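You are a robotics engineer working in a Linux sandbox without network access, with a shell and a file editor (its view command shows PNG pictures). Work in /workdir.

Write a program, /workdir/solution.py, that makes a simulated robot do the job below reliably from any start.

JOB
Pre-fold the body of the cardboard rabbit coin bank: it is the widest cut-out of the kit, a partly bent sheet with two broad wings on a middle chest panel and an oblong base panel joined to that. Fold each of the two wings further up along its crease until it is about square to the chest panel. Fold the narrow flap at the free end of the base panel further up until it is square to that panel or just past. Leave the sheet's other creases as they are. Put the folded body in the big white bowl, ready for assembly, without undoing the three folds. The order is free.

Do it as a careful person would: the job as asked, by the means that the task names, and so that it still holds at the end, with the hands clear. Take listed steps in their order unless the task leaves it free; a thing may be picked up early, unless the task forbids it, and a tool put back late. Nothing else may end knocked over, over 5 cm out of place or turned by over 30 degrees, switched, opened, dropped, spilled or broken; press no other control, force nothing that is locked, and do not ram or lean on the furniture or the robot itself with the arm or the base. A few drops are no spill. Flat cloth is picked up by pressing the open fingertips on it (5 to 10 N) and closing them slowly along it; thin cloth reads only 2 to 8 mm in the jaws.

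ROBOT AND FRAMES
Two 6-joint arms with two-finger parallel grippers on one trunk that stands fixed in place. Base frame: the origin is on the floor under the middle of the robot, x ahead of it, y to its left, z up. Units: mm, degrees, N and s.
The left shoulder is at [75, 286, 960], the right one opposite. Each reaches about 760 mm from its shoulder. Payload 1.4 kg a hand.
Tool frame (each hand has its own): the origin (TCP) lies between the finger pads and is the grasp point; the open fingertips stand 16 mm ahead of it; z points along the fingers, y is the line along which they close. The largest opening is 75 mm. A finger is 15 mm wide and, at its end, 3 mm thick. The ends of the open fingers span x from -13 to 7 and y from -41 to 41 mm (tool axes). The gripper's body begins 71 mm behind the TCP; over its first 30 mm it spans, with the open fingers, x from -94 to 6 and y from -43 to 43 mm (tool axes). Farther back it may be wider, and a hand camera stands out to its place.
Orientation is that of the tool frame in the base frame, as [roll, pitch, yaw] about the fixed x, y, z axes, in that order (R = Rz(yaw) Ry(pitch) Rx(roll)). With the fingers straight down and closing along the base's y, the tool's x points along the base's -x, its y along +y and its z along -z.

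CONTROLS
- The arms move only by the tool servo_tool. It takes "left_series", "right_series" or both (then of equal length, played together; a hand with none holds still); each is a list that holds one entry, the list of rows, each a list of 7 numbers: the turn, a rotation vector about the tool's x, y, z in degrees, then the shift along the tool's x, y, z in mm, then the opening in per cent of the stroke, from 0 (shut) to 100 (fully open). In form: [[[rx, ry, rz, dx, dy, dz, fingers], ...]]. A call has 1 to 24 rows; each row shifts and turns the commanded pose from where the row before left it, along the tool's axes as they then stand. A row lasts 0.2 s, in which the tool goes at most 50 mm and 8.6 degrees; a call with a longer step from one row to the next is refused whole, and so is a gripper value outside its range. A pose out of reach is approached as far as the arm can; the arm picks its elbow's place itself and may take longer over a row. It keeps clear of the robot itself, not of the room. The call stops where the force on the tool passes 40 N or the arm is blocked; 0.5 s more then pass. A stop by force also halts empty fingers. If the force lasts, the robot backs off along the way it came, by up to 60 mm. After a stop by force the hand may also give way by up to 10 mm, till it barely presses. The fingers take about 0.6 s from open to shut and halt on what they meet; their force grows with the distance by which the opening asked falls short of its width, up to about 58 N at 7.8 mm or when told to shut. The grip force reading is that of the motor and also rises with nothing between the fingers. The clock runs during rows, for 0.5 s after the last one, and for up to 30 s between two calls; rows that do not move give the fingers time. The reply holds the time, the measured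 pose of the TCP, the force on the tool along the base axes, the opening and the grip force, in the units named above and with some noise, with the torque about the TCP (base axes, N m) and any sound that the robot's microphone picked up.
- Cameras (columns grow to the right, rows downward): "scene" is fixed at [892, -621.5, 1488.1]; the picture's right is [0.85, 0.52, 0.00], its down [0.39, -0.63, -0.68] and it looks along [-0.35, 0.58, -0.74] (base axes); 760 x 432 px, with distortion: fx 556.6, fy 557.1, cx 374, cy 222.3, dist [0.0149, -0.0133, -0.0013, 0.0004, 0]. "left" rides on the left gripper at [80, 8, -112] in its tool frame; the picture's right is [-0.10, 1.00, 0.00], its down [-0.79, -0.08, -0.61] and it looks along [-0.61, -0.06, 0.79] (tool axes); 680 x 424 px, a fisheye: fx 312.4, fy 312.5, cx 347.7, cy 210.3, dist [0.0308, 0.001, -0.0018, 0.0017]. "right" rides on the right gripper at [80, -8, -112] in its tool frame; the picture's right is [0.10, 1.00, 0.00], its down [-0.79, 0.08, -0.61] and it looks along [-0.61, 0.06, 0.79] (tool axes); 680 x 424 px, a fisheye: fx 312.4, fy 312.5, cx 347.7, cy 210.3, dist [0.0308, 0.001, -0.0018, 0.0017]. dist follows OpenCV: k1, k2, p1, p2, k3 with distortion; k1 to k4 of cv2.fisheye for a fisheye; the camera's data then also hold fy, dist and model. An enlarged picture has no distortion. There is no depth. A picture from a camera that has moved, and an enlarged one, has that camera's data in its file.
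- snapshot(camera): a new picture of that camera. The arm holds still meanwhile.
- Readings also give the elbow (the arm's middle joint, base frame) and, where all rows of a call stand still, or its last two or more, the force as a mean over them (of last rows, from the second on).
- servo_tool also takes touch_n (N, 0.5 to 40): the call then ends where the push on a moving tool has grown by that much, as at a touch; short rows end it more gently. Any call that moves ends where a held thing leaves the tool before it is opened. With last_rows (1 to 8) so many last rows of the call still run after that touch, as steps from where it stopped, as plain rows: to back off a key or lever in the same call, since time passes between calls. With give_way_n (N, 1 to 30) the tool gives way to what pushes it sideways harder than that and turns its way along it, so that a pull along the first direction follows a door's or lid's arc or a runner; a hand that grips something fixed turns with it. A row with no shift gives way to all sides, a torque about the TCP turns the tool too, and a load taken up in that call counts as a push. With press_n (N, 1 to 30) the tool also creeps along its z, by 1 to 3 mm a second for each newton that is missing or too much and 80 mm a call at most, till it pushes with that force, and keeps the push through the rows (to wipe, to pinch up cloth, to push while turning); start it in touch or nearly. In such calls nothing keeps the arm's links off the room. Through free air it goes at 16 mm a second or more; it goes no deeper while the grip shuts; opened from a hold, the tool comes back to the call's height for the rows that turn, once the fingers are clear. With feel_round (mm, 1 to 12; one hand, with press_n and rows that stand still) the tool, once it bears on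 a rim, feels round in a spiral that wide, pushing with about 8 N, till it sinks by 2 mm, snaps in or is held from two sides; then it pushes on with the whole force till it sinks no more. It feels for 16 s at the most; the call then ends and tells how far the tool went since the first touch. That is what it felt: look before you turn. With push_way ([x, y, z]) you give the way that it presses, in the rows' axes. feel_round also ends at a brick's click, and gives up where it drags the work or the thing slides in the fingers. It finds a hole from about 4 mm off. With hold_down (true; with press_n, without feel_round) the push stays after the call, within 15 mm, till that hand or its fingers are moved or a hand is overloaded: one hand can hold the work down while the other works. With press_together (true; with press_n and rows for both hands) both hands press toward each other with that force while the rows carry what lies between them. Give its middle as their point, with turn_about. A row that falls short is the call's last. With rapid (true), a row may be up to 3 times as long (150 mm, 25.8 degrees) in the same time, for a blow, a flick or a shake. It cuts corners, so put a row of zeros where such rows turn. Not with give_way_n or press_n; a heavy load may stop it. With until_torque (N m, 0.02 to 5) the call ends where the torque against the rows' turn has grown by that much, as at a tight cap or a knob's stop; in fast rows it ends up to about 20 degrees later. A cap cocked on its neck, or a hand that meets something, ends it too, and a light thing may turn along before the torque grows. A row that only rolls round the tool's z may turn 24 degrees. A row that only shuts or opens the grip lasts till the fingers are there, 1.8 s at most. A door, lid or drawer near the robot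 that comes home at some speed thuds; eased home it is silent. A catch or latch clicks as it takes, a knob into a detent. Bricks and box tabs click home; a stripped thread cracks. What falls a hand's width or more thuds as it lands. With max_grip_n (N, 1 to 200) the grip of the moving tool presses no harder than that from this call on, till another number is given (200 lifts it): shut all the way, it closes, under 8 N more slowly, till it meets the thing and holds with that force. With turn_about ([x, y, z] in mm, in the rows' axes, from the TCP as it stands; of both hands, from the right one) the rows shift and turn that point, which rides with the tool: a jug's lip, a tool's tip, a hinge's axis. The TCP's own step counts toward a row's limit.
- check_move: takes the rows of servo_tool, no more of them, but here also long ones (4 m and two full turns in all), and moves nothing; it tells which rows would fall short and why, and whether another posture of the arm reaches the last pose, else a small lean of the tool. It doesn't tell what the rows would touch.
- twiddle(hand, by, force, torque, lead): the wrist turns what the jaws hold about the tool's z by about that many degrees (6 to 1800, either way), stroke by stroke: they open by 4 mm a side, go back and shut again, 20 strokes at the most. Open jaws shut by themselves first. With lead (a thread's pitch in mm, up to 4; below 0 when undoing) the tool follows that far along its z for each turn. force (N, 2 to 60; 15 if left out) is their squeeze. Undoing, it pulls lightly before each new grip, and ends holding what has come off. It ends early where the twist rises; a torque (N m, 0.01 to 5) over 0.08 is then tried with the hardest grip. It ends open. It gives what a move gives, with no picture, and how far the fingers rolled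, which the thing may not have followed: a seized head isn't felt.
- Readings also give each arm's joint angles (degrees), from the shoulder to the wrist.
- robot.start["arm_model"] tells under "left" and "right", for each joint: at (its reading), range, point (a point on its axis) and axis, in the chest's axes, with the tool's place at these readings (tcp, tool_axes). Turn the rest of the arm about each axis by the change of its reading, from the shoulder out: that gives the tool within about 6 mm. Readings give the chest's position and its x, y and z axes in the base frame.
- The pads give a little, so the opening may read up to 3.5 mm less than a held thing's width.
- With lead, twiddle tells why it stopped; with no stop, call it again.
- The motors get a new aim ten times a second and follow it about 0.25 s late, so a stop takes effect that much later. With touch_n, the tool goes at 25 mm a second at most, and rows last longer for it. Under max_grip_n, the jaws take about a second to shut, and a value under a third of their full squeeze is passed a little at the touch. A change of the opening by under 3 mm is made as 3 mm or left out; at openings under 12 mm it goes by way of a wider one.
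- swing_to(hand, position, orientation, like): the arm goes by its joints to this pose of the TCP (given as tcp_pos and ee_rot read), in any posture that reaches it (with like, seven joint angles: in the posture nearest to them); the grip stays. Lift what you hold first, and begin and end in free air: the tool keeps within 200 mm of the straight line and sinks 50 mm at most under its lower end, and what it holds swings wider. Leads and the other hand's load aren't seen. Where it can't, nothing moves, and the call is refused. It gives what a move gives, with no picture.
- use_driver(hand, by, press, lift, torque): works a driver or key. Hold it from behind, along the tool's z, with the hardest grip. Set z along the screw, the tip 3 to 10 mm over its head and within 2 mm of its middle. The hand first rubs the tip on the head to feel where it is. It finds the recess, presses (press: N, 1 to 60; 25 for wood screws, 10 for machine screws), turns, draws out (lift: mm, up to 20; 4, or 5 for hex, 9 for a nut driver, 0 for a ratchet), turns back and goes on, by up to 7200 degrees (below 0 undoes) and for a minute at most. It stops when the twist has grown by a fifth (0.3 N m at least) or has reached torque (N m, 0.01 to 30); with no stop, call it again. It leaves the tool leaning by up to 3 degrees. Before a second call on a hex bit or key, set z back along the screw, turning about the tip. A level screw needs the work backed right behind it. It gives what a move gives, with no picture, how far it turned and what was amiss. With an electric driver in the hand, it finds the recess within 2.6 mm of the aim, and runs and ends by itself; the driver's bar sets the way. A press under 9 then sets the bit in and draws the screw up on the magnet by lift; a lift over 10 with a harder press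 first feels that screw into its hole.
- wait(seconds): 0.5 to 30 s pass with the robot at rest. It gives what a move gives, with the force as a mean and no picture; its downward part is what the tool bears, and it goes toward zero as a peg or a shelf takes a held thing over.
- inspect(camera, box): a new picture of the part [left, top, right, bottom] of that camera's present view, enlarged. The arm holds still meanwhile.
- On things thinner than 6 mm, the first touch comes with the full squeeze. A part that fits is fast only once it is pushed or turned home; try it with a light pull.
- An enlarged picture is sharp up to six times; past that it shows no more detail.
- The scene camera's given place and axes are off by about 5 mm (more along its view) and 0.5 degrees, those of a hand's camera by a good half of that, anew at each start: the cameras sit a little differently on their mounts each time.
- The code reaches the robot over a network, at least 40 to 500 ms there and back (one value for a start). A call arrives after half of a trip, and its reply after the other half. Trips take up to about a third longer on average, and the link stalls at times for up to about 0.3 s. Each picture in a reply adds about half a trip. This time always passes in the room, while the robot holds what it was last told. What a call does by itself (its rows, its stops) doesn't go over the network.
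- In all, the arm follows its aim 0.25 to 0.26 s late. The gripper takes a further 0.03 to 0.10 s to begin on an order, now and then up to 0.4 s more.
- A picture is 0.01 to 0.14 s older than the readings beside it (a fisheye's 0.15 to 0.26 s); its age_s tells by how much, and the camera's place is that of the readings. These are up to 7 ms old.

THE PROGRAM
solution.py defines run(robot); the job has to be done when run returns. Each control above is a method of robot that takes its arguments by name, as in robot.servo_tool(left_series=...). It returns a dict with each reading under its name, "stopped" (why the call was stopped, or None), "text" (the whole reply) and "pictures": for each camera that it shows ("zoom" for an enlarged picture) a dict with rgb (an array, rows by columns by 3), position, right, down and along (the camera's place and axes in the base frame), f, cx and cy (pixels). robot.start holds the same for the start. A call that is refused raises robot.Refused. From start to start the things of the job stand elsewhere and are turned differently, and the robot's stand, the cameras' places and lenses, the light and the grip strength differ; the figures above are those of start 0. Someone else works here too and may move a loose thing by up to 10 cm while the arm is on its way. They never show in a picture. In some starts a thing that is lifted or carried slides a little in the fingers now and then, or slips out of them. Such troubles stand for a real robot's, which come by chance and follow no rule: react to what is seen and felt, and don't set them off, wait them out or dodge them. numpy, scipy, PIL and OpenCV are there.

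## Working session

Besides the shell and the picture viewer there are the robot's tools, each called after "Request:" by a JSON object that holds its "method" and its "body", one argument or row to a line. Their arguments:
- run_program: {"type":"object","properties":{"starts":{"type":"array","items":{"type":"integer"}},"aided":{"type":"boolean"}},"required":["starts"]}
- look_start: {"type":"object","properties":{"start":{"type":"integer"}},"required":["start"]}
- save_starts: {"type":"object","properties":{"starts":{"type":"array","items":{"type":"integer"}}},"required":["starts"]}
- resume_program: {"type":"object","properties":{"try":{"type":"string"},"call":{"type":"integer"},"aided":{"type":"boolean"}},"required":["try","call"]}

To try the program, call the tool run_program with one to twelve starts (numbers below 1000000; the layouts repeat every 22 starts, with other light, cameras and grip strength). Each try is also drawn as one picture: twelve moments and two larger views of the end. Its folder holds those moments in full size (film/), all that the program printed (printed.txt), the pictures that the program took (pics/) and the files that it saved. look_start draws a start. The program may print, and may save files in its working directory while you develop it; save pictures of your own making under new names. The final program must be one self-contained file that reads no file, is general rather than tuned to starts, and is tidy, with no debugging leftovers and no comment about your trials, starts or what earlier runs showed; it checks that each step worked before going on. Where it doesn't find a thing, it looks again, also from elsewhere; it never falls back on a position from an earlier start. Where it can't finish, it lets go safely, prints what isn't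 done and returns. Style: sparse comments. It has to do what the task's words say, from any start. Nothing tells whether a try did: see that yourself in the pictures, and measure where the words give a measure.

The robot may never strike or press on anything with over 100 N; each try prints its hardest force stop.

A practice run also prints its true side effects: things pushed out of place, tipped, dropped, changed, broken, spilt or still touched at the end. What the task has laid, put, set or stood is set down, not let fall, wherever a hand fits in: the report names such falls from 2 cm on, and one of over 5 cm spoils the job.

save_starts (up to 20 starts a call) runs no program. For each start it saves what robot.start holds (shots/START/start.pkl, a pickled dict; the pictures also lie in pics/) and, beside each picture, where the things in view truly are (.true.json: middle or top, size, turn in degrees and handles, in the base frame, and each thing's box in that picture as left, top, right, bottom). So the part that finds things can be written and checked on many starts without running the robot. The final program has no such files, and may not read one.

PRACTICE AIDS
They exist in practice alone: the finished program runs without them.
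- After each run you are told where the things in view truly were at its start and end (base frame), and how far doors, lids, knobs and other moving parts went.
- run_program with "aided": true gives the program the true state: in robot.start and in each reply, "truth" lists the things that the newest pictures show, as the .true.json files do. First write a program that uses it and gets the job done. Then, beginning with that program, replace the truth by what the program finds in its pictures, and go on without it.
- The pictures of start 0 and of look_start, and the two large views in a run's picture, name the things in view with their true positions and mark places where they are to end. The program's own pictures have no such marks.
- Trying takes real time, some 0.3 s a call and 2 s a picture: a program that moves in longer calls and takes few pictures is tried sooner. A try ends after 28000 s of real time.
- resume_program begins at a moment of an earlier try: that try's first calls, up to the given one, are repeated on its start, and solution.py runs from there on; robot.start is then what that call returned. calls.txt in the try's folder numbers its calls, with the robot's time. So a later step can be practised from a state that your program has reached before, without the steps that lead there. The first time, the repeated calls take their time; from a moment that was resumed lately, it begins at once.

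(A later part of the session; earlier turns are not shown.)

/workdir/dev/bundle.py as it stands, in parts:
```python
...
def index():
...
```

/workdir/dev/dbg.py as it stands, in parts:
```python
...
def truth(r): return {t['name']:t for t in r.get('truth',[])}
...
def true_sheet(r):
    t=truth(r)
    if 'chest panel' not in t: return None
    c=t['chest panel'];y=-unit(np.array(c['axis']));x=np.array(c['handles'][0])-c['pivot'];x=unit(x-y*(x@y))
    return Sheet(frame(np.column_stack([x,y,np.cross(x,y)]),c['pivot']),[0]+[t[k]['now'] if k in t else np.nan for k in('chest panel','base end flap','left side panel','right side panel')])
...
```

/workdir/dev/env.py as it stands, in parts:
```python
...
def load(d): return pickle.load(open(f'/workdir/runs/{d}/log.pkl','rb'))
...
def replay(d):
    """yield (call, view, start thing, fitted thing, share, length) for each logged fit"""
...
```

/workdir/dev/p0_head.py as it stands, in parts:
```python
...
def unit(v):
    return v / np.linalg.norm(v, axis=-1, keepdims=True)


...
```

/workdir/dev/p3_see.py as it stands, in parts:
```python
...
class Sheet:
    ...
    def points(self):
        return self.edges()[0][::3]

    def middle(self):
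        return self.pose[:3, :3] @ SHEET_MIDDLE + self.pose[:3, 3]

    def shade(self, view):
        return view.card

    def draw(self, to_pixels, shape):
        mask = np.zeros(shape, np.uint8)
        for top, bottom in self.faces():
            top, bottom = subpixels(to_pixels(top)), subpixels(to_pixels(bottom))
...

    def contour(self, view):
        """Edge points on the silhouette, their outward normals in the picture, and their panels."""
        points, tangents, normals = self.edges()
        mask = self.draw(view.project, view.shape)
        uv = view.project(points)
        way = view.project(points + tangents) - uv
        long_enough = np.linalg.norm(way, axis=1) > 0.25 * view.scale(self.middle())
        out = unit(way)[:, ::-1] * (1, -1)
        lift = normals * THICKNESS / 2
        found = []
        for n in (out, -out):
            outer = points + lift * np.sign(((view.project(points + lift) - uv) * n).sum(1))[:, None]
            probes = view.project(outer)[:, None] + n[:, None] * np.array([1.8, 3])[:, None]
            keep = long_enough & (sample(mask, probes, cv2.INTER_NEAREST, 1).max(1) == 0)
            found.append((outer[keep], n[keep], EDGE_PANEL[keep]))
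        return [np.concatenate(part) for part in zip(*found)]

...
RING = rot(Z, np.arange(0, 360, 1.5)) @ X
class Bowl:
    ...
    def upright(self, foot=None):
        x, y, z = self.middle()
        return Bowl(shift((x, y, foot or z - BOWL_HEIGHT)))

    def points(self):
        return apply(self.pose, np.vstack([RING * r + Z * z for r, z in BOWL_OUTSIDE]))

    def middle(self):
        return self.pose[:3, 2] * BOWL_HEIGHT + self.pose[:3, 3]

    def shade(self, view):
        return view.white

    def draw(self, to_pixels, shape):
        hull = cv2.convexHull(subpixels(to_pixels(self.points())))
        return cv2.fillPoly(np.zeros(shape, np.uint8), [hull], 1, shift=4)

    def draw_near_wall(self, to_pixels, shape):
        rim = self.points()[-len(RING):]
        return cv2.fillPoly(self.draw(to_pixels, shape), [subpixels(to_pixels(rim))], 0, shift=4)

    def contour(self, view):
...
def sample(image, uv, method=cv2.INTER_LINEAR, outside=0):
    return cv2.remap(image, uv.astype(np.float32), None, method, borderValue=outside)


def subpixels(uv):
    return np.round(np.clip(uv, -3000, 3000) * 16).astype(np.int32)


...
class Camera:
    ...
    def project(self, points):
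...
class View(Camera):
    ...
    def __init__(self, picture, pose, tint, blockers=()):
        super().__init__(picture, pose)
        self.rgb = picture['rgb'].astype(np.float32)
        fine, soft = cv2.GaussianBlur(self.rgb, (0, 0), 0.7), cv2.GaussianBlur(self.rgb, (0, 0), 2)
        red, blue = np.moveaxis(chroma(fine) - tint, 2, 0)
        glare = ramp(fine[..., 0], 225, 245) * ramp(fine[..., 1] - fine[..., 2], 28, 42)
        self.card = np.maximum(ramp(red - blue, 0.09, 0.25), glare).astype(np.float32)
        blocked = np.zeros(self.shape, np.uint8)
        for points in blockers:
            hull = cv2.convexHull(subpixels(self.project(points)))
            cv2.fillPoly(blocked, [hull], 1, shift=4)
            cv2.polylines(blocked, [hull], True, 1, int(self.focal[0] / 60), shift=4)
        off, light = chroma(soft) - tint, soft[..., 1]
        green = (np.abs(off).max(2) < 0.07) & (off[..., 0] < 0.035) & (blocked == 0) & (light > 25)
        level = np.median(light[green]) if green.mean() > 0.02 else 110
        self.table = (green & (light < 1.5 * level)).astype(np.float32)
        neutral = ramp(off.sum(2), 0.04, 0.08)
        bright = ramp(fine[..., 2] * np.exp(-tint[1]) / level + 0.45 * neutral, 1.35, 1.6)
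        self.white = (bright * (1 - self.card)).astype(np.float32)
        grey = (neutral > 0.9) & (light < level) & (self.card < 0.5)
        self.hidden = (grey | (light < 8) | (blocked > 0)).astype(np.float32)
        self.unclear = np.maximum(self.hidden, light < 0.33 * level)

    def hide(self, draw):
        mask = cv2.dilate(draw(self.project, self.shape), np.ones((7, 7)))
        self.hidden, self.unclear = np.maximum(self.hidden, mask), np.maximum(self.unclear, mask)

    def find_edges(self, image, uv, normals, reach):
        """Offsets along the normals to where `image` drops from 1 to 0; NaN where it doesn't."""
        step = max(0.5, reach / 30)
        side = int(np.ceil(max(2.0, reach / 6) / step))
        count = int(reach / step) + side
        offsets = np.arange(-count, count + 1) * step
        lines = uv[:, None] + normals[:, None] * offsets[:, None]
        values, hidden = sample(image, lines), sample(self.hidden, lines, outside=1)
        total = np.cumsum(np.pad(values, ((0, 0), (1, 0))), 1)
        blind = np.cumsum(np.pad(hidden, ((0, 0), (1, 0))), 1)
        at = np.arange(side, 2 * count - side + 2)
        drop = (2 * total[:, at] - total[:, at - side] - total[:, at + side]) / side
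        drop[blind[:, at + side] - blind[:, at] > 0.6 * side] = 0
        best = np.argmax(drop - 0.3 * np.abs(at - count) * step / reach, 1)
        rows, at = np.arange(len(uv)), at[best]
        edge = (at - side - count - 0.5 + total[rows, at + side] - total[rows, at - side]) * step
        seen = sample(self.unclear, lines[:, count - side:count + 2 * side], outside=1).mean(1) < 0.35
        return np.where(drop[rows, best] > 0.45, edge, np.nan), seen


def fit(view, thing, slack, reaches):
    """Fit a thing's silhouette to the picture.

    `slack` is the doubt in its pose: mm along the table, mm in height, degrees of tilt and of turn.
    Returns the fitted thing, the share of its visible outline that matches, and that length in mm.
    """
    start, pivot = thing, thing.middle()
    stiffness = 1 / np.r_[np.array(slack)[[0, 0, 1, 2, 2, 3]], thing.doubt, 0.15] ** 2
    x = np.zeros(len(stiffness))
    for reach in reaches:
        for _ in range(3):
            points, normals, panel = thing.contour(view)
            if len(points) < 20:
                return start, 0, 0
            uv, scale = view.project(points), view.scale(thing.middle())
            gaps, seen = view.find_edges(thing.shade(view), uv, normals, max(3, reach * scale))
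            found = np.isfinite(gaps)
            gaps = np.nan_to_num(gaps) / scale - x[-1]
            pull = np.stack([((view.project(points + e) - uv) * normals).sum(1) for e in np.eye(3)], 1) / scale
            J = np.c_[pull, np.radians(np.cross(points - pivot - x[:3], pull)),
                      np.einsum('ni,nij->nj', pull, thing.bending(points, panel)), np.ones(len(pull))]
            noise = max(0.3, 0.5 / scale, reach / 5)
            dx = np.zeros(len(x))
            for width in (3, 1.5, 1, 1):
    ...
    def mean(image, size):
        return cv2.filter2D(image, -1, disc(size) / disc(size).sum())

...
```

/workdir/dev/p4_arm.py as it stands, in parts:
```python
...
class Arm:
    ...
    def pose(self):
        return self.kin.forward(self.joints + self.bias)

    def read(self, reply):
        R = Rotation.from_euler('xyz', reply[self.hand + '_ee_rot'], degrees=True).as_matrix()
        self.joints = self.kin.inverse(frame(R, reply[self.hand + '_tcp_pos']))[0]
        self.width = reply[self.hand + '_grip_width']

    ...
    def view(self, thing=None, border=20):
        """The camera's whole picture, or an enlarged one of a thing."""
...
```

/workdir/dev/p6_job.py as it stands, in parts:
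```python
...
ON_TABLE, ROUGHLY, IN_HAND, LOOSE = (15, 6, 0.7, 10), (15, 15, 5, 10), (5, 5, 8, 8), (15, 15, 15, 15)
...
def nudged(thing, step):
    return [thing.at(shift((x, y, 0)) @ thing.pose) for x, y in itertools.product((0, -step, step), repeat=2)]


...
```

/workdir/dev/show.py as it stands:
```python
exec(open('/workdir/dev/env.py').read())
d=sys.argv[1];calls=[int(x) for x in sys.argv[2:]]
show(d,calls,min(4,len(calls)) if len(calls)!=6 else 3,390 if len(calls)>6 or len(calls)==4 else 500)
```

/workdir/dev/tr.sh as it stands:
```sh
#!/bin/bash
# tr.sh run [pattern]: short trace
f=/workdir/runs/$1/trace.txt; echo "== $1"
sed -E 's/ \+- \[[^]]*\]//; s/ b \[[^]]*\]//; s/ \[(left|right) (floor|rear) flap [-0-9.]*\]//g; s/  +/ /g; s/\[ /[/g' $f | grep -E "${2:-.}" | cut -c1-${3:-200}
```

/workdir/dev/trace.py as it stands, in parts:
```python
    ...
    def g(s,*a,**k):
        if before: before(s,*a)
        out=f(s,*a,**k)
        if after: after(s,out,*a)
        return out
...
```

Request:
{"method": "run_program", "body": {
  "starts": [22,25,32,33,1004,50017],
  "aided": true
}}

```text
start 22: the program ran to its end; ended at 277 s after 175 calls; force stops 0; side effects: none; picture: runs/016_start22/film.png
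truly, at the start (base frame, mm): base end flap middle [526.0, -100.0, 772.0], turned to 45.0 degrees (shut 0.0, open 98.0); left side panel middle [613.0, -61.0, 777.0], turned to 44.9 degrees (shut 0.0, open 82.0); right side panel middle [613.0, -139.0, 777.0], turned to 45.0 degrees (shut 0.0, open 82.0); cardboard body sheet middle [553.0, -100.0, 764.0], turned -90.0 degrees; sponge bowl middle [780.0, -200.0, 794.0], turned -90.0 degrees; right base tab middle [555.0, -137.0, 764.0], turned to 5.0 degrees (shut 0.0, open 109.0); right floor flap middle [584.0, -152.0, 780.0], turned to 2.0 degrees (shut 0.0, open 109.0); right rear flap middle [612.0, -163.0, 799.0], turned to 2.0 degrees (shut 0.0, open 94.0); left base tab middle [555.0, -63.0, 764.0], turned to -0.0 degrees (shut 0.0, open 109.0); left floor flap middle [584.0, -49.0, 780.0], turned to 3.0 degrees (shut 0.0, open 109.0); right top flap middle [637.0, -145.0, 790.0], turned to -0.0 degrees (shut 0.0, open 85.0); chest panel middle [603.0, -100.0, 761.0], turned to 7.9 degrees (shut 0.0, open 99.0); left rear flap middle [612.0, -37.0, 799.0], turned to -0.0 degrees (shut 0.0, open 94.0); left top flap middle [637.0, -55.0, 790.0], turned to -0.0 degrees (shut 0.0, open 85.0); rump panel middle [650.0, -355.0, 769.0], turned to 33.0 degrees (shut 0.0, open 29.0); left neck tab middle [641.0, -82.0, 766.0], turned to -0.0 degrees (shut 0.0, open 75.0)
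truly, at the end (base frame, mm): base end flap middle [837.0, -199.0, 825.0], turned to 92.8 degrees (shut 0.0, open 98.0); left side panel middle [761.0, -224.0, 811.0], turned to 85.9 degrees (shut 0.0, open 82.0); right side panel middle [761.0, -174.0, 812.0], turned to 85.9 degrees (shut 0.0, open 82.0); cardboard body sheet middle [818.0, -199.0, 810.0], turned 90.0 degrees; sponge bowl middle [780.0, -200.0, 794.0], turned -90.0 degrees; cardboard offcut middle [641.0, 360.0, 761.0], turned -20.0 degrees; cardboard offcut middle [670.0, 300.0, 761.0], turned -140.0 degrees; cardboard offcut middle [688.0, 421.0, 761.0], turned 60.0 degrees; rump panel middle [650.0, -355.0, 769.0], turned to 33.0 degrees (shut 0.0, open 29.0); cardboard offcut middle [653.0, 230.0, 761.0], turned -70.0 degrees
truly, parts that move: base end flap turns from 0 (shut) to 98 (open) degrees: 45 at the start, 45 to 98.6 on the way, 92.8 at the end; left side panel turns from 0 (shut) to 82 (open) degrees: 44.9 at the start, 41.9 to 94.2 on the way, 85.9 at the end; right side panel turns from 0 (shut) to 82 (open) degrees: 45 at the start, 43.8 to 94 on the way, 85.9 at the end; right base tab turns from 0 (shut) to 109 (open) degrees: 5 at the start, 5 to 5 on the way, 5 at the end; right floor flap turns from 0 (shut) to 109 (open) degrees: 2 at the start, -0.9 to 2.7 on the way, -0.3 at the end; right rear flap turns from 0 (shut) to 94 (open) degrees: 2 at the start, 0.2 to 2 on the way, 0.3 at the end; left base tab turns from 0 (shut) to 109 (open) degrees: -0 at the start, -0 to -0 on the way, -0 at the end; left floor flap turns from 0 (shut) to 109 (open) degrees: 3 at the start, -0.1 to 4.8 on the way, 4.8 at the end
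END #175 t 277.1 cpu 16  | true [ 796. -199.   38.] [-24.5  -1.8 178.2] F92.8 L85.9 R85.9 C11.8 [right floor flap -0.3]

start 25: the program ran to its end; ended at 361 s after 212 calls; force stops 0; side effects: none; picture: runs/016_start25/film.png
truly, at the start (base frame, mm): base end flap middle [476.0, -50.0, 772.0], turned to 45.0 degrees (shut 0.0, open 98.0); left side panel middle [563.0, -11.0, 777.0], turned to 44.9 degrees (shut 0.0, open 82.0); right side panel middle [563.0, -89.0, 777.0], turned to 45.0 degrees (shut 0.0, open 82.0); cardboard body sheet middle [503.0, -50.0, 764.0], turned -90.0 degrees; sponge bowl middle [730.0, -150.0, 794.0], turned -90.0 degrees; right base tab middle [505.0, -87.0, 764.0], turned to 5.0 degrees (shut 0.0, open 109.0); left base tab middle [505.0, -13.0, 764.0], turned to -0.0 degrees (shut 0.0, open 109.0); left floor flap middle [534.0, 1.0, 780.0], turned to 3.0 degrees (shut 0.0, open 109.0); right floor flap middle [534.0, -102.0, 780.0], turned to 2.0 degrees (shut 0.0, open 109.0); left rear flap middle [562.0, 13.0, 799.0], turned to -0.0 degrees (shut 0.0, open 94.0); right rear flap middle [562.0, -113.0, 799.0], turned to 2.0 degrees (shut 0.0, open 94.0); chest panel middle [553.0, -50.0, 761.0], turned to 7.9 degrees (shut 0.0, open 99.0); left top flap middle [587.0, -5.0, 790.0], turned to -0.0 degrees (shut 0.0, open 85.0); right top flap middle [587.0, -95.0, 790.0], turned to -0.0 degrees (shut 0.0, open 85.0); left neck tab middle [591.0, -32.0, 766.0], turned to -0.0 degrees (shut 0.0, open 75.0)
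truly, at the end (base frame, mm): base end flap middle [691.0, -133.0, 794.0], turned to 97.9 degrees (shut 0.0, open 98.0); left side panel middle [764.0, -136.0, 828.0], turned to 86.6 degrees (shut 0.0, open 82.0); right side panel middle [747.0, -182.0, 824.0], turned to 87.9 degrees (shut 0.0, open 82.0); cardboard body sheet middle [714.0, -142.0, 792.0], turned -110.0 degrees; sponge bowl middle [730.0, -150.0, 794.0], turned -90.0 degrees; cardboard offcut middle [591.0, 410.0, 761.0], turned -20.0 degrees; cardboard offcut middle [620.0, 350.0, 761.0], turned -140.0 degrees; cardboard offcut middle [603.0, 280.0, 761.0], turned -70.0 degrees; rump panel middle [600.0, -305.0, 769.0], turned to 33.0 degrees (shut 0.0, open 29.0); cardboard tail middle [611.0, -444.0, 761.0], turned -86.0 degrees; tail slit lip middle [603.0, -305.0, 767.0], turned to -0.0 degrees (shut 0.0, open 92.0); cardboard offcut middle [638.0, 471.0, 761.0], turned 60.0 degrees; cardboard carrot middle [622.0, -478.0, 761.0], turned 114.0 degrees; right back tab middle [630.0, -333.0, 764.0], turned to 48.0 degrees (shut 0.0, open 85.0); cardboard back strip with ears middle [630.0, -310.0, 761.0], turned -100.0 degrees; left back tab middle [637.0, -289.0, 765.0], turned to 62.0 degrees (shut 0.0, open 85.0)
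truly, parts that move: base end flap turns from 0 (shut) to 98 (open) degrees: 45 at the start, 45 to 100.6 on the way, 97.9 at the end; left side panel turns from 0 (shut) to 82 (open) degrees: 44.9 at the start, 44 to 93.7 on the way, 86.6 at the end; right side panel turns from 0 (shut) to 82 (open) degrees: 45 at the start, 43.5 to 97.7 on the way, 87.9 at the end; right base tab turns from 0 (shut) to 109 (open) degrees: 5 at the start, 5 to 5 on the way, 5 at the end; left base tab turns from 0 (shut) to 109 (open) degrees: -0 at the start, -0 to -0 on the way, -0 at the end; left floor flap turns from 0 (shut) to 109 (open) degrees: 3 at the start, -0.4 to 4.7 on the way, 4.5 at the end; right floor flap turns from 0 (shut) to 109 (open) degrees: 2 at the start, -0.7 to 2.5 on the way, 0.9 at the end; left rear flap turns from 0 (shut) to 94 (open) degrees: -0 at the start, -0 to -0 on the way, 0 at the end
the body is not seen in the fingers
END #212 t 360.9 cpu 17  | true [ 737. -150.   35.] [  0.6 -19.5 -20.4] F97.9 L86.6 R87.9 C12.0

start 32: the program ran to its end; ended at 244 s after 146 calls; force stops 0; side effects: none; picture: runs/016_start32/film.png
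truly, at the start (base frame, mm): base end flap middle [376.0, -50.0, 772.0], turned to 45.0 degrees (shut 0.0, open 98.0); left side panel middle [463.0, -11.0, 777.0], turned to 44.9 degrees (shut 0.0, open 82.0); right side panel middle [463.0, -89.0, 777.0], turned to 45.0 degrees (shut 0.0, open 82.0); cardboard body sheet middle [403.0, -50.0, 764.0], turned -90.0 degrees; sponge bowl middle [630.0, -150.0, 794.0], turned -90.0 degrees; right rear flap middle [462.0, -113.0, 799.0], turned to 2.0 degrees (shut 0.0, open 94.0); right floor flap middle [434.0, -102.0, 780.0], turned to 2.0 degrees (shut 0.0, open 109.0); right base tab middle [405.0, -87.0, 764.0], turned to 5.0 degrees (shut 0.0, open 109.0); right top flap middle [487.0, -95.0, 790.0], turned to -0.0 degrees (shut 0.0, open 85.0); left base tab middle [405.0, -13.0, 764.0], turned to -0.0 degrees (shut 0.0, open 109.0); left rear flap middle [462.0, 13.0, 799.0], turned to -0.0 degrees (shut 0.0, open 94.0); left floor flap middle [434.0, 1.0, 780.0], turned to 3.0 degrees (shut 0.0, open 109.0); chest panel middle [453.0, -50.0, 761.0], turned to 7.9 degrees (shut 0.0, open 99.0); right neck tab middle [491.0, -68.0, 766.0], turned to -0.0 degrees (shut 0.0, open 75.0); left top flap middle [487.0, -5.0, 790.0], turned to -0.0 degrees (shut 0.0, open 85.0); rump panel middle [500.0, -305.0, 769.0], turned to 33.0 degrees (shut 0.0, open 29.0)
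truly, at the end (base frame, mm): base end flap middle [592.0, -148.0, 790.0], turned to 96.4 degrees (shut 0.0, open 98.0); left side panel middle [658.0, -126.0, 828.0], turned to 89.7 degrees (shut 0.0, open 82.0); right side panel middle [658.0, -174.0, 827.0], turned to 86.7 degrees (shut 0.0, open 82.0); cardboard body sheet middle [616.0, -148.0, 790.0], turned -90.0 degrees; sponge bowl middle [630.0, -150.0, 794.0], turned -90.0 degrees; cardboard tail middle [511.0, -444.0, 761.0], turned -86.0 degrees; rump panel middle [500.0, -305.0, 769.0], turned to 33.0 degrees (shut 0.0, open 29.0); cardboard carrot middle [522.0, -478.0, 761.0], turned 114.0 degrees; right back tab middle [530.0, -333.0, 764.0], turned to 48.0 degrees (shut 0.0, open 85.0); cardboard back strip with ears middle [530.0, -310.0, 761.0], turned -100.0 degrees; right shoulder flap middle [562.0, -461.0, 761.0], turned to -0.0 degrees (shut 0.0, open -108.0); right whisker flap middle [590.0, -436.0, 784.0], turned to 76.0 degrees (shut 0.0, open 80.0); right cheek panel middle [591.0, -400.0, 786.0], turned to 90.0 degrees (shut 0.0, open 90.0); left back tab middle [537.0, -289.0, 765.0], turned to 62.0 degrees (shut 0.0, open 85.0); left shoulder flap middle [573.0, -429.0, 761.0], turned to 0.0 degrees (shut 0.0, open -108.0); right head tab middle [562.0, -336.0, 762.0], turned to 12.0 degrees (shut 0.0, open 90.0)
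truly, parts that move: base end flap turns from 0 (shut) to 98 (open) degrees: 45 at the start, 45 to 102.4 on the way, 96.4 at the end; left side panel turns from 0 (shut) to 82 (open) degrees: 44.9 at the start, 43.9 to 97.6 on the way, 89.7 at the end; right side panel turns from 0 (shut) to 82 (open) degrees: 45 at the start, 43.7 to 97.2 on the way, 86.7 at the end; right rear flap turns from 0 (shut) to 94 (open) degrees: 2 at the start, 2 to 2 on the way, 2 at the end; right floor flap turns from 0 (shut) to 109 (open) degrees: 2 at the start, -0.9 to 2.5 on the way, -0.2 at the end; right base tab turns from 0 (shut) to 109 (open) degrees: 5 at the start, 5 to 5 on the way, 5 at the end; right top flap turns from 0 (shut) to 85 (open) degrees: -0 at the start, -0 to -0 on the way, -0 at the end; left base tab turns from 0 (shut) to 109 (open) degrees: -0 at the start, -0 to -0 on the way, -0 at the end
END #146 t 243.8 cpu 12  | true [ 641. -148.   34.] [  1.7 -25.1  -0.4] F96.4 L89.7 R86.7 C13.2 [right floor flap -0.2]

start 33: the program ran to its end; ended at 284 s after 153 calls; force stops 0; side effects: none; picture: runs/016_start33/film.png
truly, at the start (base frame, mm): base end flap middle [476.0, -100.0, 772.0], turned to 45.0 degrees (shut 0.0, open 98.0); left side panel middle [563.0, -61.0, 777.0], turned to 44.9 degrees (shut 0.0, open 82.0); right side panel middle [563.0, -139.0, 777.0], turned to 45.0 degrees (shut 0.0, open 82.0); cardboard body sheet middle [503.0, -100.0, 764.0], turned -90.0 degrees; sponge bowl middle [730.0, -200.0, 794.0], turned -90.0 degrees; right base tab middle [505.0, -137.0, 764.0], turned to 5.0 degrees (shut 0.0, open 109.0); right floor flap middle [534.0, -152.0, 780.0], turned to 2.0 degrees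 (shut 0.0, open 109.0); right rear flap middle [562.0, -163.0, 799.0], turned to 2.0 degrees (shut 0.0, open 94.0); left base tab middle [505.0, -63.0, 764.0], turned to -0.0 degrees (shut 0.0, open 109.0); right top flap middle [587.0, -145.0, 790.0], turned to -0.0 degrees (shut 0.0, open 85.0); left floor flap middle [534.0, -49.0, 780.0], turned to 3.0 degrees (shut 0.0, open 109.0); chest panel middle [553.0, -100.0, 761.0], turned to 7.9 degrees (shut 0.0, open 99.0); left rear flap middle [562.0, -37.0, 799.0], turned to -0.0 degrees (shut 0.0, open 94.0); cardboard offcut middle [591.0, 360.0, 761.0], turned -20.0 degrees; right neck tab middle [591.0, -118.0, 766.0], turned to -0.0 degrees (shut 0.0, open 75.0); cardboard offcut middle [603.0, 230.0, 761.0], turned -70.0 degrees
truly, at the end (base frame, mm): base end flap middle [699.0, -233.0, 797.0], turned to 96.8 degrees (shut 0.0, open 98.0); left side panel middle [734.0, -165.0, 819.0], turned to 87.2 degrees (shut 0.0, open 82.0); right side panel middle [766.0, -202.0, 827.0], turned to 89.0 degrees (shut 0.0, open 82.0); cardboard body sheet middle [718.0, -218.0, 793.0], turned -49.0 degrees; sponge bowl middle [730.0, -200.0, 794.0], turned -90.0 degrees; rump panel middle [600.0, -355.0, 769.0], turned to 33.0 degrees (shut 0.0, open 29.0); cardboard offcut middle [591.0, 360.0, 761.0], turned -20.0 degrees; cardboard tail middle [611.0, -494.0, 761.0], turned -86.0 degrees; right back tab middle [630.0, -383.0, 764.0], turned to 48.0 degrees (shut 0.0, open 85.0); cardboard back strip with ears middle [630.0, -360.0, 761.0], turned -100.0 degrees; cardboard carrot middle [622.0, -528.0, 761.0], turned 114.0 degrees; left back tab middle [637.0, -339.0, 765.0], turned to 62.0 degrees (shut 0.0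, open 85.0)
truly, parts that move: base end flap turns from 0 (shut) to 98 (open) degrees: 45 at the start, 45 to 102.7 on the way, 96.8 at the end; left side panel turns from 0 (shut) to 82 (open) degrees: 44.9 at the start, 43.6 to 96.7 on the way, 87.2 at the end; right side panel turns from 0 (shut) to 82 (open) degrees: 45 at the start, 43.9 to 95.2 on the way, 89 at the end; right base tab turns from 0 (shut) to 109 (open) degrees: 5 at the start, 5 to 5 on the way, 5 at the end; right floor flap turns from 0 (shut) to 109 (open) degrees: 2 at the start, -0.6 to 2.5 on the way, 1.9 at the end; right rear flap turns from 0 (shut) to 94 (open) degrees: 2 at the start, 2 to 2 on the way, 2 at the end; left base tab turns from 0 (shut) to 109 (open) degrees: -0 at the start, -0 to 0.7 on the way, 0.3 at the end; right top flap turns from 0 (shut) to 85 (open) degrees: -0 at the start, -0 to 0.6 on the way, 0 at the end
END #153 t 283.5 cpu 12  | true [ 737. -202.   33.] [ -2.7 -19.6  41.5] F96.8 L87.2 R89.0 C14.1

start 1004: the program ran to its end; ended at 335 s after 166 calls; force stops 0; side effects: none; picture: runs/016_start1004/film.png
truly, at the start (base frame, mm): base end flap middle [426.0, -50.0, 772.0], turned to 45.0 degrees (shut 0.0, open 98.0); left side panel middle [513.0, -11.0, 777.0], turned to 44.9 degrees (shut 0.0, open 82.0); right side panel middle [513.0, -89.0, 777.0], turned to 45.0 degrees (shut 0.0, open 82.0); cardboard body sheet middle [453.0, -50.0, 764.0], turned -90.0 degrees; sponge bowl middle [680.0, -150.0, 794.0], turned -90.0 degrees; right base tab middle [455.0, -87.0, 764.0], turned to 5.0 degrees (shut 0.0, open 109.0); right floor flap middle [484.0, -102.0, 780.0], turned to 2.0 degrees (shut 0.0,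 open 109.0); left base tab middle [455.0, -13.0, 764.0], turned to -0.0 degrees (shut 0.0, open 109.0); right rear flap middle [512.0, -113.0, 799.0], turned to 2.0 degrees (shut 0.0, open 94.0); left floor flap middle [484.0, 1.0, 780.0], turned to 3.0 degrees (shut 0.0, open 109.0); left rear flap middle [512.0, 13.0, 799.0], turned to -0.0 degrees (shut 0.0, open 94.0); right top flap middle [537.0, -95.0, 790.0], turned to -0.0 degrees (shut 0.0, open 85.0); left top flap middle [537.0, -5.0, 790.0], turned to -0.0 degrees (shut 0.0, open 85.0); chest panel middle [503.0, -50.0, 761.0], turned to 7.9 degrees (shut 0.0, open 99.0); rump panel middle [550.0, -305.0, 769.0], turned to 33.0 degrees (shut 0.0, open 29.0); left neck tab middle [541.0, -32.0, 766.0], turned to -0.0 degrees (shut 0.0, open 75.0)
truly, at the end (base frame, mm): base end flap middle [645.0, -176.0, 795.0], turned to 98.1 degrees (shut 0.0, open 98.0); left side panel middle [691.0, -115.0, 823.0], turned to 83.8 degrees (shut 0.0, open 82.0); right side panel middle [716.0, -159.0, 829.0], turned to 87.4 degrees (shut 0.0, open 82.0); cardboard body sheet middle [666.0, -165.0, 792.0], turned -60.0 degrees; sponge bowl middle [680.0, -150.0, 794.0], turned -90.0 degrees; cardboard offcut middle [541.0, 410.0, 761.0], turned -20.0 degrees; cardboard offcut middle [570.0, 350.0, 761.0], turned -140.0 degrees; cardboard offcut middle [553.0, 280.0, 761.0], turned -70.0 degrees; cardboard offcut middle [588.0, 471.0, 761.0], turned 60.0 degrees; rump panel middle [550.0, -305.0, 769.0], turned to 33.0 degrees (shut 0.0, open 29.0); cardboard tail middle [561.0, -444.0, 761.0], turned -86.0 degrees; tail slit lip middle [553.0, -305.0, 767.0], turned to -0.0 degrees (shut 0.0, open 92.0); cardboard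 carrot middle [572.0, -478.0, 761.0], turned 114.0 degrees; right back tab middle [580.0, -333.0, 764.0], turned to 48.0 degrees (shut 0.0, open 85.0); cardboard back strip with ears middle [580.0, -310.0, 761.0], turned -100.0 degrees; left back tab middle [587.0, -289.0, 765.0], turned to 62.0 degrees (shut 0.0, open 85.0)
truly, parts that move: base end flap turns from 0 (shut) to 98 (open) degrees: 45 at the start, 45 to 101 on the way, 98.1 at the end; left side panel turns from 0 (shut) to 82 (open) degrees: 44.9 at the start, 44.1 to 93.4 on the way, 83.8 at the end; right side panel turns from 0 (shut) to 82 (open) degrees: 45 at the start, 44.1 to 94.7 on the way, 87.4 at the end; right base tab turns from 0 (shut) to 109 (open) degrees: 5 at the start, 5 to 5 on the way, 5 at the end; right floor flap turns from 0 (shut) to 109 (open) degrees: 2 at the start, -1.4 to 2.5 on the way, -0.1 at the end; left base tab turns from 0 (shut) to 109 (open) degrees: -0 at the start, -0 to 1.6 on the way, 0.8 at the end; right rear flap turns from 0 (shut) to 94 (open) degrees: 2 at the start, 2 to 2 on the way, 2 at the end; left floor flap turns from 0 (shut) to 109 (open) degrees: 3 at the start, 0.3 to 4.5 on the way, 4.4 at the end
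END #166 t 334.7 cpu 12  | true [ 687. -152.   35.] [ -2.6 -19.6  30.6] F98.1 L83.8 R87.4 C13.1 [left neck tab 2.3] [right floor flap -0.1]

start 50017: the program ran to its end; ended at 287 s after 176 calls; force stops 0; side effects: none; picture: runs/016_start50017/film.png
truly, at the start (base frame, mm): base end flap middle [476.0, -100.0, 772.0], turned to 45.0 degrees (shut 0.0, open 98.0); left side panel middle [563.0, -61.0, 777.0], turned to 44.9 degrees (shut 0.0, open 82.0); right side panel middle [563.0, -139.0, 777.0], turned to 45.0 degrees (shut 0.0, open 82.0); cardboard body sheet middle [503.0, -100.0, 764.0], turned -90.0 degrees; sponge bowl middle [730.0, -200.0, 794.0], turned -90.0 degrees; right floor flap middle [534.0, -152.0, 780.0], turned to 2.0 degrees (shut 0.0, open 109.0); left base tab middle [505.0, -63.0, 764.0], turned to -0.0 degrees (shut 0.0, open 109.0); right rear flap middle [562.0, -163.0, 799.0], turned to 2.0 degrees (shut 0.0, open 94.0); left floor flap middle [534.0, -49.0, 780.0], turned to 3.0 degrees (shut 0.0, open 109.0); left rear flap middle [562.0, -37.0, 799.0], turned to -0.0 degrees (shut 0.0, open 94.0); chest panel middle [553.0, -100.0, 761.0], turned to 7.9 degrees (shut 0.0, open 99.0); right top flap middle [587.0, -145.0, 790.0], turned to -0.0 degrees (shut 0.0, open 85.0); cardboard offcut middle [591.0, 360.0, 761.0], turned -20.0 degrees; left top flap middle [587.0, -55.0, 790.0], turned to -0.0 degrees (shut 0.0, open 85.0); cardboard offcut middle [603.0, 230.0, 761.0], turned -70.0 degrees; right neck tab middle [591.0, -118.0, 766.0], turned to -0.0 degrees (shut 0.0, open 75.0)
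truly, at the end (base frame, mm): base end flap middle [689.0, -226.0, 802.0], turned to 97.0 degrees (shut 0.0, open 98.0); left side panel middle [739.0, -166.0, 822.0], turned to 85.6 degrees (shut 0.0, open 82.0); right side panel middle [764.0, -208.0, 823.0], turned to 89.8 degrees (shut 0.0, open 82.0); cardboard body sheet middle [709.0, -214.0, 796.0], turned -59.0 degrees; sponge bowl middle [730.0, -200.0, 794.0], turned -90.0 degrees; rump panel middle [600.0, -355.0, 769.0], turned to 33.0 degrees (shut 0.0, open 29.0); cardboard tail middle [611.0, -494.0, 761.0], turned -86.0 degrees; cardboard offcut middle [591.0, 360.0, 761.0], turned -20.0 degrees; right back tab middle [630.0, -383.0, 764.0], turned to 48.0 degrees (shut 0.0, open 85.0); cardboard back strip with ears middle [630.0, -360.0, 761.0], turned -100.0 degrees; cardboard carrot middle [622.0, -528.0, 761.0], turned 114.0 degrees; left back tab middle [637.0, -339.0, 765.0], turned to 62.0 degrees (shut 0.0, open 85.0)
truly, parts that move: base end flap turns from 0 (shut) to 98 (open) degrees: 45 at the start, 45 to 101.8 on the way, 97 at the end; left side panel turns from 0 (shut) to 82 (open) degrees: 44.9 at the start, 43.7 to 94.8 on the way, 85.6 at the end; right side panel turns from 0 (shut) to 82 (open) degrees: 45 at the start, 42.9 to 95.9 on the way, 89.8 at the end; right floor flap turns from 0 (shut) to 109 (open) degrees: 2 at the start, -0.2 to 2.8 on the way, 1.9 at the end; left base tab turns from 0 (shut) to 109 (open) degrees: -0 at the start, -0 to 1 on the way, 0.4 at the end; right rear flap turns from 0 (shut) to 94 (open) degrees: 2 at the start, 2 to 2 on the way, 2 at the end; left floor flap turns from 0 (shut) to 109 (open) degrees: 3 at the start, -0.1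 to 4.6 on the way, 4.6 at the end; left rear flap turns from 0 (shut) to 94 (open) degrees: -0 at the start, -0 to 0.1 on the way, 0 at the end
END #176 t 287.4 cpu 15  | true [ 730. -201.   35.] [ 1.3 -9.  31.2] F97.0 L85.6 R89.8 C12.2
```

```bash
cd /workdir; dev/tr.sh 016_start25 'hold|let_go|body|DELIVER|PICK|FOLD|final|survey|sight' 210; for s in 22 32 33 1004 50017; do dev/tr.sh 016_start$s 'final|release' 200; done
```

```text
== 016_start25
#3 survey 0.80/398 (9 best 1.00/456) 0.64/286 [524.6 -38.8 0.9] [0. 0. -0.2] [7.7 47.8 44.6 44.8] [729.1 -139.9 828. ] | true [528. -50. 1.] [-0. -0. 0.] F45.0 L44.9 R45.0 C7.9 
#3 PICK_UP t 0.0 right right wing lean -40 flip 1 rating 8.7 [1.5 7. 7. ]
#24 hold 0.96/504 w 0.8 [524.4 -44.8 17.7] [-0.8 -1.2 1.1] [7.9 45.1 44.5 44. ] | true [527. -49. 17.] [-1.1 -0. 0. ] F45.0 L44.8 R44.0 C7.3 
#26 hold 1.00/522 w 0.8 [404.2 20. 16.5] [-0.3 0.6 29.8] [7.7 45. 44.5 43.6] | true [409. 15. 15.] [-0.8 0.9 28.1] F45.0 L44.8 R43.7 C7.4 
#33 FOLD t 56.4 left end flap lean -15 flip 1 rating 12.2 [1.5 7. 7. ]
#64 FOLD t 114.9 left left wing lean -30 flip -1 rating 15.0 [0. 7. 7.]
#89 FOLD t 156.0 right right wing lean -30 flip 1 rating 15.0 [0. 8.1 7. ]
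#116 DELIVER t 206.6 right right wing lean -55 flip 1 rating 14.9 [0. 8.1 7. ]
#116 PICK_UP t 206.6 right right wing lean -55 flip 1 rating 14.9 [0. 8.1 7. ]
#128 hold 0.96/408 w 0.4 [399.8 21.3 17.4] [-0.2 -0.3 28.3] [6. 99.4 87. 90.1] | true [405. 16. 17.] [-0.6 -0.1 27.3] F99.0 L87.6 R90.0 C6.1 
#132 hold 1.00/472 w 1.2 [735.4 -134.1 88.1] [5.1 -18.4 -0.2] [6.1 99.3 86.5 89.3] | true [736. -142. 87.] [5.1 -19.1 -0.9] F98.8 L87.2 R89.4 C6.5 
#133 sight 0.32/210 (9 best 0.32/210) 0.05/32 None [729.1 -139.9 828. ] rel [-6.3 -5.8 -20.1] | true [730. -150. 828.] rel [-6. -8. -19.]
#137 hold 1.00/464 w 1.2 [735.5 -133.8 92.4] [5.9 -19.5 0.1] [6.1 99.3 86.3 89.1] | true [736. -141. 92.] [5.8 -19.3 -0.4] F98.8 L87.0 R89.1 C6.6 
#138 sight 0.29/188 (9 best 0.29/188) 0.05/30 None [729.1 -139.9 828. ] rel [-6.4 -6.1 -24.4] | true [730. -150. 828.] rel [-6. -9. -24.]
#142 hold 1.00/458 w 1.2 [737.5 -133.3 99.8] [6.2 -19.7 -0. ] [6.1 99.2 86.1 89. ] | true [738. -141. 100.] [6.4 -19.3 -0.5] F98.7 L86.9 R89.0 C6.7 
#143 sight 0.51/312 (9 best 0.51/312) 0.27/216 [-0.2 -3.1 0.8] [728.9 -143. 828.8] rel [-8.6 -9.7 -31. ] | true [730. -150. 828.] rel [-8. -9. -32.]
the body is not seen in the fingers
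#151 let_go 0.44/200 (31 best 0.53/288) 0.12/58 | true [736. -147. 66.] [5.1 -19.6 -0.9] F98.5 L86.8 R87.9 C6.9 
#165 survey 0.90/574 (9 best 1.00/488) 0.60/268 [398. 27.4 0.9] [0. 0. 27.5] [7.8 98.7 86. 90.1] [729.1 -139.9 828. ] | true [403. 15. 1.] [-0. -0. 27.3] F98.3 L86.6 R90.2 C7.0 
#165 DELIVER t 279.7 right right wing lean -48 flip 1 rating 13.8 [0. 8.1 7. ]
#165 PICK_UP t 279.7 right right wing lean -48 flip 1 rating 13.8 [0. 8.1 7. ]
#189 hold 0.97/472 w 0.8 [398.2 21.1 15.4] [0.2 0.1 28.9] [7.3 98.4 85.3 90.4] | true [401. 16. 15.] [-0.6 -0.1 28.1] F98.2 L86.6 R90.0 C7.1 
#193 hold 0.99/538 w 0.8 [739. -137.3 86.9] [1.6 -23.1 -19.1] [6.9 98.1 85.7 89. ] | true [739. -145. 86.] [2. -23.4 -19. ] F98.1 L86.5 R89.4 C7.2 
#194 sight 0.56/310 (9 best 0.57/312) 0.56/310 [-0.2 -2.6 2.8] [728.9 -142.5 830.8] rel [-10. -5.2 -16.1] | true [730. -150. 828.] rel [-9. -4. -18.]
#201 hold 0.93/518 w 0.8 [737.1 -140. 72.1] [2.4 -19.9 -19.8] [6.9 97.9 85.8 88.5] | true [737. -148. 70.] [2.4 -20.3 -19.6] F98.0 L86.5 R88.9 C7.2 
#202 sight 0.23/116 (9 best 0.23/116) 0.00/0 None [728.9 -142.5 830.8] rel [-8.2 -2.5 -1.3] | true [730. -150. 828.] rel [-7. -2. -2.]
#212 final 0.96/426 (9 best 0.96/426) 0.96/426 [737.8 -139.2 36.3] [0.9 -19.9 -19.6] [12. 97.9 85.7 87.9] | true [737. -150. 35.] [0.6 -19.5 -20.4] F97.9 L86.6 R87.9 C12.0 
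== 016_start22
#170 release | true [794. -200. 50.] [28.3 10.1 -177.3] F92.8 L86.3 R85.9 C6.8
#175 final 0.97/332 (9 best 0.97/336) 0.97/334 [793.8 -199.3 41.7] [27.2 2.4 -177.6] [11.1 93.8 85.9 85.6] | true [796. -199. 38.] [-24.5 -1.8 178.2] F92.8 L85.9 R85.9 C11.8
== 016_start32
#141 release | true [639. -147. 50.] [6.4 -20.3 -0.6] F96.4 L89.4 R86.7 C6.8
#146 final 1.00/478 (9 best 1.00/478) 1.00/478 [646.1 -150.5 34.8] [2. -24.9 -0.5] [13.6 98.5 88.6 86.9] | true [641. -148. 34.] [1.7 -25.1 -0.4] F96.4 L89.7 R86.7 C13.2
== 016_start33
#148 release | true [737. -202. 49.] [1.1 -20.3 39.8] F96.8 L87.0 R88.9 C8.3 
#153 final 0.97/384 (9 best 0.98/386) 0.97/384 [746.5 -201.3 35.7] [-3. -19.4 41.8] [12.9 97.9 86.8 88.5] | true [737. -202. 33.] [-2.7 -19.6 41.5] F96.8 L87.2 R89.0 C14.1 
== 016_start1004
#161 release | true [687. -153. 48.] [-0.5 -20.4 30.8] F98.1 L83.7 R87.2 C6.9 
#166 final 1.00/398 (9 best 1.00/402) 0.99/392 [684.3 -154.1 35.8] [-2.2 -20.6 30.8] [11.6 100. 83.2 87.2] | true [687. -152. 35.] [-2.6 -19.6 30.6] F98.1 L83.8 R87.4 C13.1 [left neck tab 2.3]
== 016_start50017
#171 release | true [730. -202. 47.] [0.4 -10.4 30.3] F97.0 L85.6 R89.7 C6.8 
#176 final 0.97/380 (9 best 0.97/380) 0.97/378 [743.2 -199.9 37.8] [1.1 -10.8 31.2] [10.6 97.9 86. 88.6] | true [730. -201. 35.] [1.3 -9. 31.2] F97.0 L85.6 R89.8 C12.2 
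```

```bash
cd /workdir/dev; python3 show.py 016_start25 133 143 150 202; grep -n "" ../runs/016_start25/calls.txt | sed -n 148,153p | cut -c1-150
```

```text
148:148 250.0 s servo_tool
149:149 251.1 s servo_tool
150:150 251.3 s inspect
151:151 251.8 s inspect
152:152 258.3 s servo_tool
153:153 260.3 s servo_tool
```

View /workdir/pics/a.png

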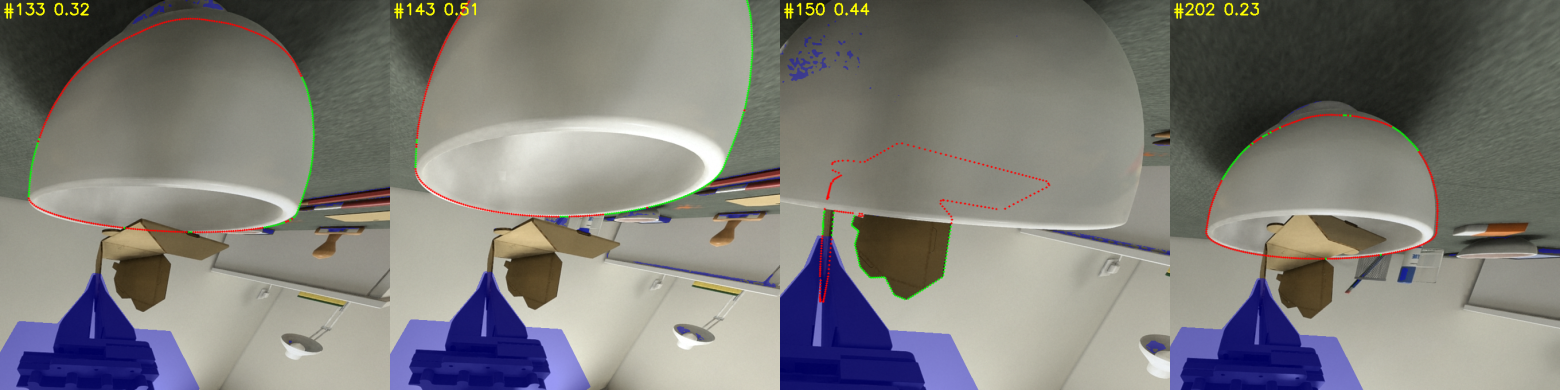

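```bash
cd /workdir/dev; python3 - <<'E'
s=open('p3_see.py').read()
old=s[s.index("    def draw_near_wall"):s.index("    def contour(self, view):\n        points = self.points()")]
s=s.replace(old,'''    def near_wall(self, view):
        """Mask of the wall's part that the camera sees from outside."""
        rings = self.points().reshape(-1, len(RING), 3)[:, ::5]
        facing = (unit(view.origin - rings[-1]) * (RING[::5] - 0.15 * Z)).sum(1) > 0
        uv, mask = subpixels(view.project(rings)), np.zeros(view.shape, np.uint8)
        for i in np.flatnonzero(facing):
            cv2.fillPoly(mask, [np.vstack([uv[:, i], uv[::-1, i - 1]])], 1, shift=4)
        return mask

''')
s=s.replace('''    def hide(self, draw):
        mask = cv2.dilate(draw(self.project, self.shape), np.ones((7, 7)))
''','''    def hide(self, mask):
        mask = cv2.dilate(mask, np.ones((7, 7)))
''')
s=s.replace('''    def shade(self, view):
        return view.card
''','''    def shade(self, view):
        return view.card

    def contrast(self, view):
        return view.card, view.unclear
''')
s=s.replace('''    def shade(self, view):
        return view.white
''','''    def shade(self, view):
        return view.white

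    def contrast(self, view):
        return view.light, view.hidden
''')
s=s.replace('''        self.unclear = np.maximum(self.hidden, light < 0.33 * level)
''','''        self.unclear = np.maximum(self.hidden, light < 0.33 * level)
        self.light = np.log(fine[..., 2] + 10) / LS
''')
old=s[s.index("    def find_edges"):s.index("def fit(")]
s=s.replace(old,'''    def find_edges(self, image, unclear, uv, normals, reach):
        """Offsets along the normals to where `image` drops by about 1; NaN where it doesn't."""
        step = max(0.5, reach / 30)
        side = int(np.ceil(max(2.0, reach / 6) / step))
        count = int(reach / step) + side
        offsets = np.arange(-count, count + 1) * step
        lines = uv[:, None] + normals[:, None] * offsets[:, None]
        total, blind = (np.cumsum(np.pad(values, ((0, 0), (1, 0))), 1) for values in
                        (sample(image, lines), sample(self.hidden, lines, outside=1)))
        at = np.arange(side, 2 * count - side + 2)
        drop = (2 * total[:, at] - total[:, at - side] - total[:, at + side]) / side
        drop[drop < maximum_filter1d(drop, 2 * side + 1)] = 0
        drop[blind[:, at + side] - blind[:, at] > 0.6 * side] = 0
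        edges = (at - count - 0.5) * step
        best = np.argmax(np.minimum(drop, CL) - 0.3 * np.abs(edges) / reach, 1)
        seen = sample(unclear, lines[:, count - side:count + 2 * side], outside=1).mean(1) < 0.35
        return np.where(drop[np.arange(len(uv)), best] > 0.45, edges[best], np.nan), seen


LS, CL = 0.3, 1.5
''')
s=s.replace("view.find_edges(thing.shade(view), uv, normals, max(3, reach * scale))","view.find_edges(*thing.contrast(view), uv, normals, max(3, reach * scale))")
open('p3_new.txt','w').write(s)
E
cat > ev.py <<'E'
# evaluate fits on logged pictures: ev.py variant
exec(open('/workdir/dev/env.py').read())
new=sys.argv[1]=='new'
if new:
    exec(open('p3_new.txt').read())
    for a in sys.argv[2:]: exec(a)
errs=[];sh=[];out=[]
for d in sorted(glob.glob('../runs/009_*')+glob.glob('../runs/016_*')):
    d=d.split('/')[-1];L=load(d);last=None;done=set()
    def tr(j,name):
        for n,k,r in L[:j+1][::-1]:
            if name in truth(r): return r
    for j,v,a,b,s,l in replay(d):
        if L[j][0]!='inspect' or j in done: continue
        done.add(j);cam=L[j][1]['camera']
        if isinstance(a,Sheet):
            if s>0.8: last=b
            if s<0.8 or cam=='scene' or j%3: continue
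            f,s2,l2=fit(v,a,ROUGHLY,(10,5,2.5));t=true_sheet(tr(j,'chest panel'))
            a.doubt=np.array([1,5,10,10,10.]);f,s2,l2=fit(v,a,ROUGHLY,(10,5,2.5))
            errs.append((f.angles-t.angles)[1:]);sh.append(s2)
        else:
            c=np.array(truth(tr(j,'sponge bowl'))['sponge bowl']['centre'])+Z*34
            if cam=='scene': continue
            v.hide(last.draw(v.project,v.shape) if new else last.draw)
            fs=[fit(v,g,(15,4,1.5,1),(10,5,2.5)) for g in nudged(a,18)]
            f,s2,l2=max(fs,key=lambda f:f[2]);t=true_sheet(tr(j,'chest panel'))
            e=(f.upright().middle()-last.pose[:3,3])-(c-t.pose[:3,3])
            out.append('%s#%d %.2f/%d n%d %s'%(d[9:],j,s2,l2,sum(np.linalg.norm(g[0].middle()-f.middle())<3 for g in fs),e.round().astype(int)))
errs=np.array(errs);print(len(errs),np.nanmedian(errs,0),np.nanpercentile(abs(errs),[50,90,99],0).round(2).tolist(),np.percentile(sh,[1,10,50]).round(2).tolist())
print(' | '.join(out).replace('  ',' '))
E
python3 ev.py old & python3 ev.py new > /tmp/new.txt; wait; cat /tmp/new.txt
```

```text
139 [ 0.1  0.3  0.1 -0.1] [[0.29, 1.06, 0.34, 0.26], [0.76, 3.84, 1.07, 0.66], [1.4, 6.39, 3.56, 1.24]] [0.84, 0.93, 1.0]
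0#179 0.76/364 n9 [-2 -1 2] | 0#183 0.49/210 n1 [-3 -1 3] | 1#162 1.00/398 n9 [-1 1 2] | 1#167 1.00/468 n9 [-1 0 2] | 11#138 0.55/420 n9 [ 324 -241  78] | 11#144 0.53/360 n8 [ 330 -245  58] | 12#122 0.98/434 n8 [-2 0 2] | 12#130 0.97/426 n9 [-2 -1 3] | 3#183 0.31/196 n3 [-2 -1 1] | 3#187 0.34/222 n3 [-1 0 1] | 3#191 0.31/208 n4 [-2 0 1] | 6#123 1.00/384 n6 [-2 -1 2] | 6#131 1.00/474 n9 [-1 0 2] | 7#118 0.95/464 n8 [-1 0 3] | 7#126 0.94/432 n9 [-1 1 2] | 1004#148 0.98/360 n3 [-2 0 2] | 1004#156 0.81/426 n9 [-2 0 2] | 22#159 0.47/280 n8 [-3 -1 1] | 22#168 0.30/156 n1 [-15 -7 -15] | 25#133 0.32/210 n3 [ 0 -1 0] | 25#138 0.29/188 n3 [-1 0 1] | 25#143 0.51/312 n5 [-1 -1 1] | 25#194 0.57/312 n7 [-1 -1 2] | 25#202 0.23/116 n2 [-2 -1 2] | 32#127 0.90/478 n8 [-1 -1 2] | 32#135 0.79/384 n9 [-2 -1 2] | 33#135 0.62/346 n9 [-1 0 2] | 33#142 0.38/186 n3 [-2 0 2] | 50017#157 0.82/408 n9 [-1 0 2] | 50017#165 0.74/400 n8 [-2 0 1]
139 [ 0.1  0.3  0.1 -0.1] [[0.31, 0.9, 0.35, 0.26], [0.73, 3.69, 1.13, 0.7], [1.25, 5.51, 3.59, 1.05]] [0.84, 0.92, 1.0]
0#179 0.81/386 n9 [-2 -1 1] | 0#183 0.64/276 n5 [-2 -1 2] | 1#162 0.98/382 n7 [-1 1 2] | 1#167 1.00/466 n8 [-1 0 2] | 11#138 0.85/644 n9 [ 324 -241  77] | 11#144 0.64/440 n9 [ 331 -245  57] | 12#122 1.00/446 n8 [-2 0 2] | 12#130 1.00/440 n9 [-2 -1 2] | 3#183 0.63/392 n7 [-1 -1 0] | 3#187 0.60/394 n6 [-1 0 0] | 3#191 0.60/394 n6 [-1 0 0] | 6#123 1.00/384 n4 [-2 -1 2] | 6#131 1.00/476 n9 [-1 -1 1] | 7#118 1.00/490 n8 [-1 0 2] | 7#126 1.00/460 n9 [-1 1 2] | 1004#148 0.99/352 n8 [-2 0 1] | 1004#156 0.75/394 n8 [-1 0 1] | 22#159 0.65/388 n9 [-3 -1 1] | 22#168 0.41/224 n3 [-11 -7 -20] | 25#133 0.62/402 n6 [-1 -2 1] | 25#138 0.75/474 n6 [-1 -1 1] | 25#143 0.96/580 n8 [-1 -1 1] | 25#194 0.81/450 n7 [ 0 -1 1] | 25#202 0.62/314 n5 [0 0 0] | 32#127 1.00/532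 n8 [-1 -2 2] | 32#135 1.00/490 n7 [-1 -1 1] | 33#135 0.79/444 n8 [-1 0 1] | 33#142 0.57/282 n4 [-1 0 1] | 50017#157 0.79/398 n4 [-1 0 1] | 50017#165 0.74/406 n7 [-1 0 0]
```

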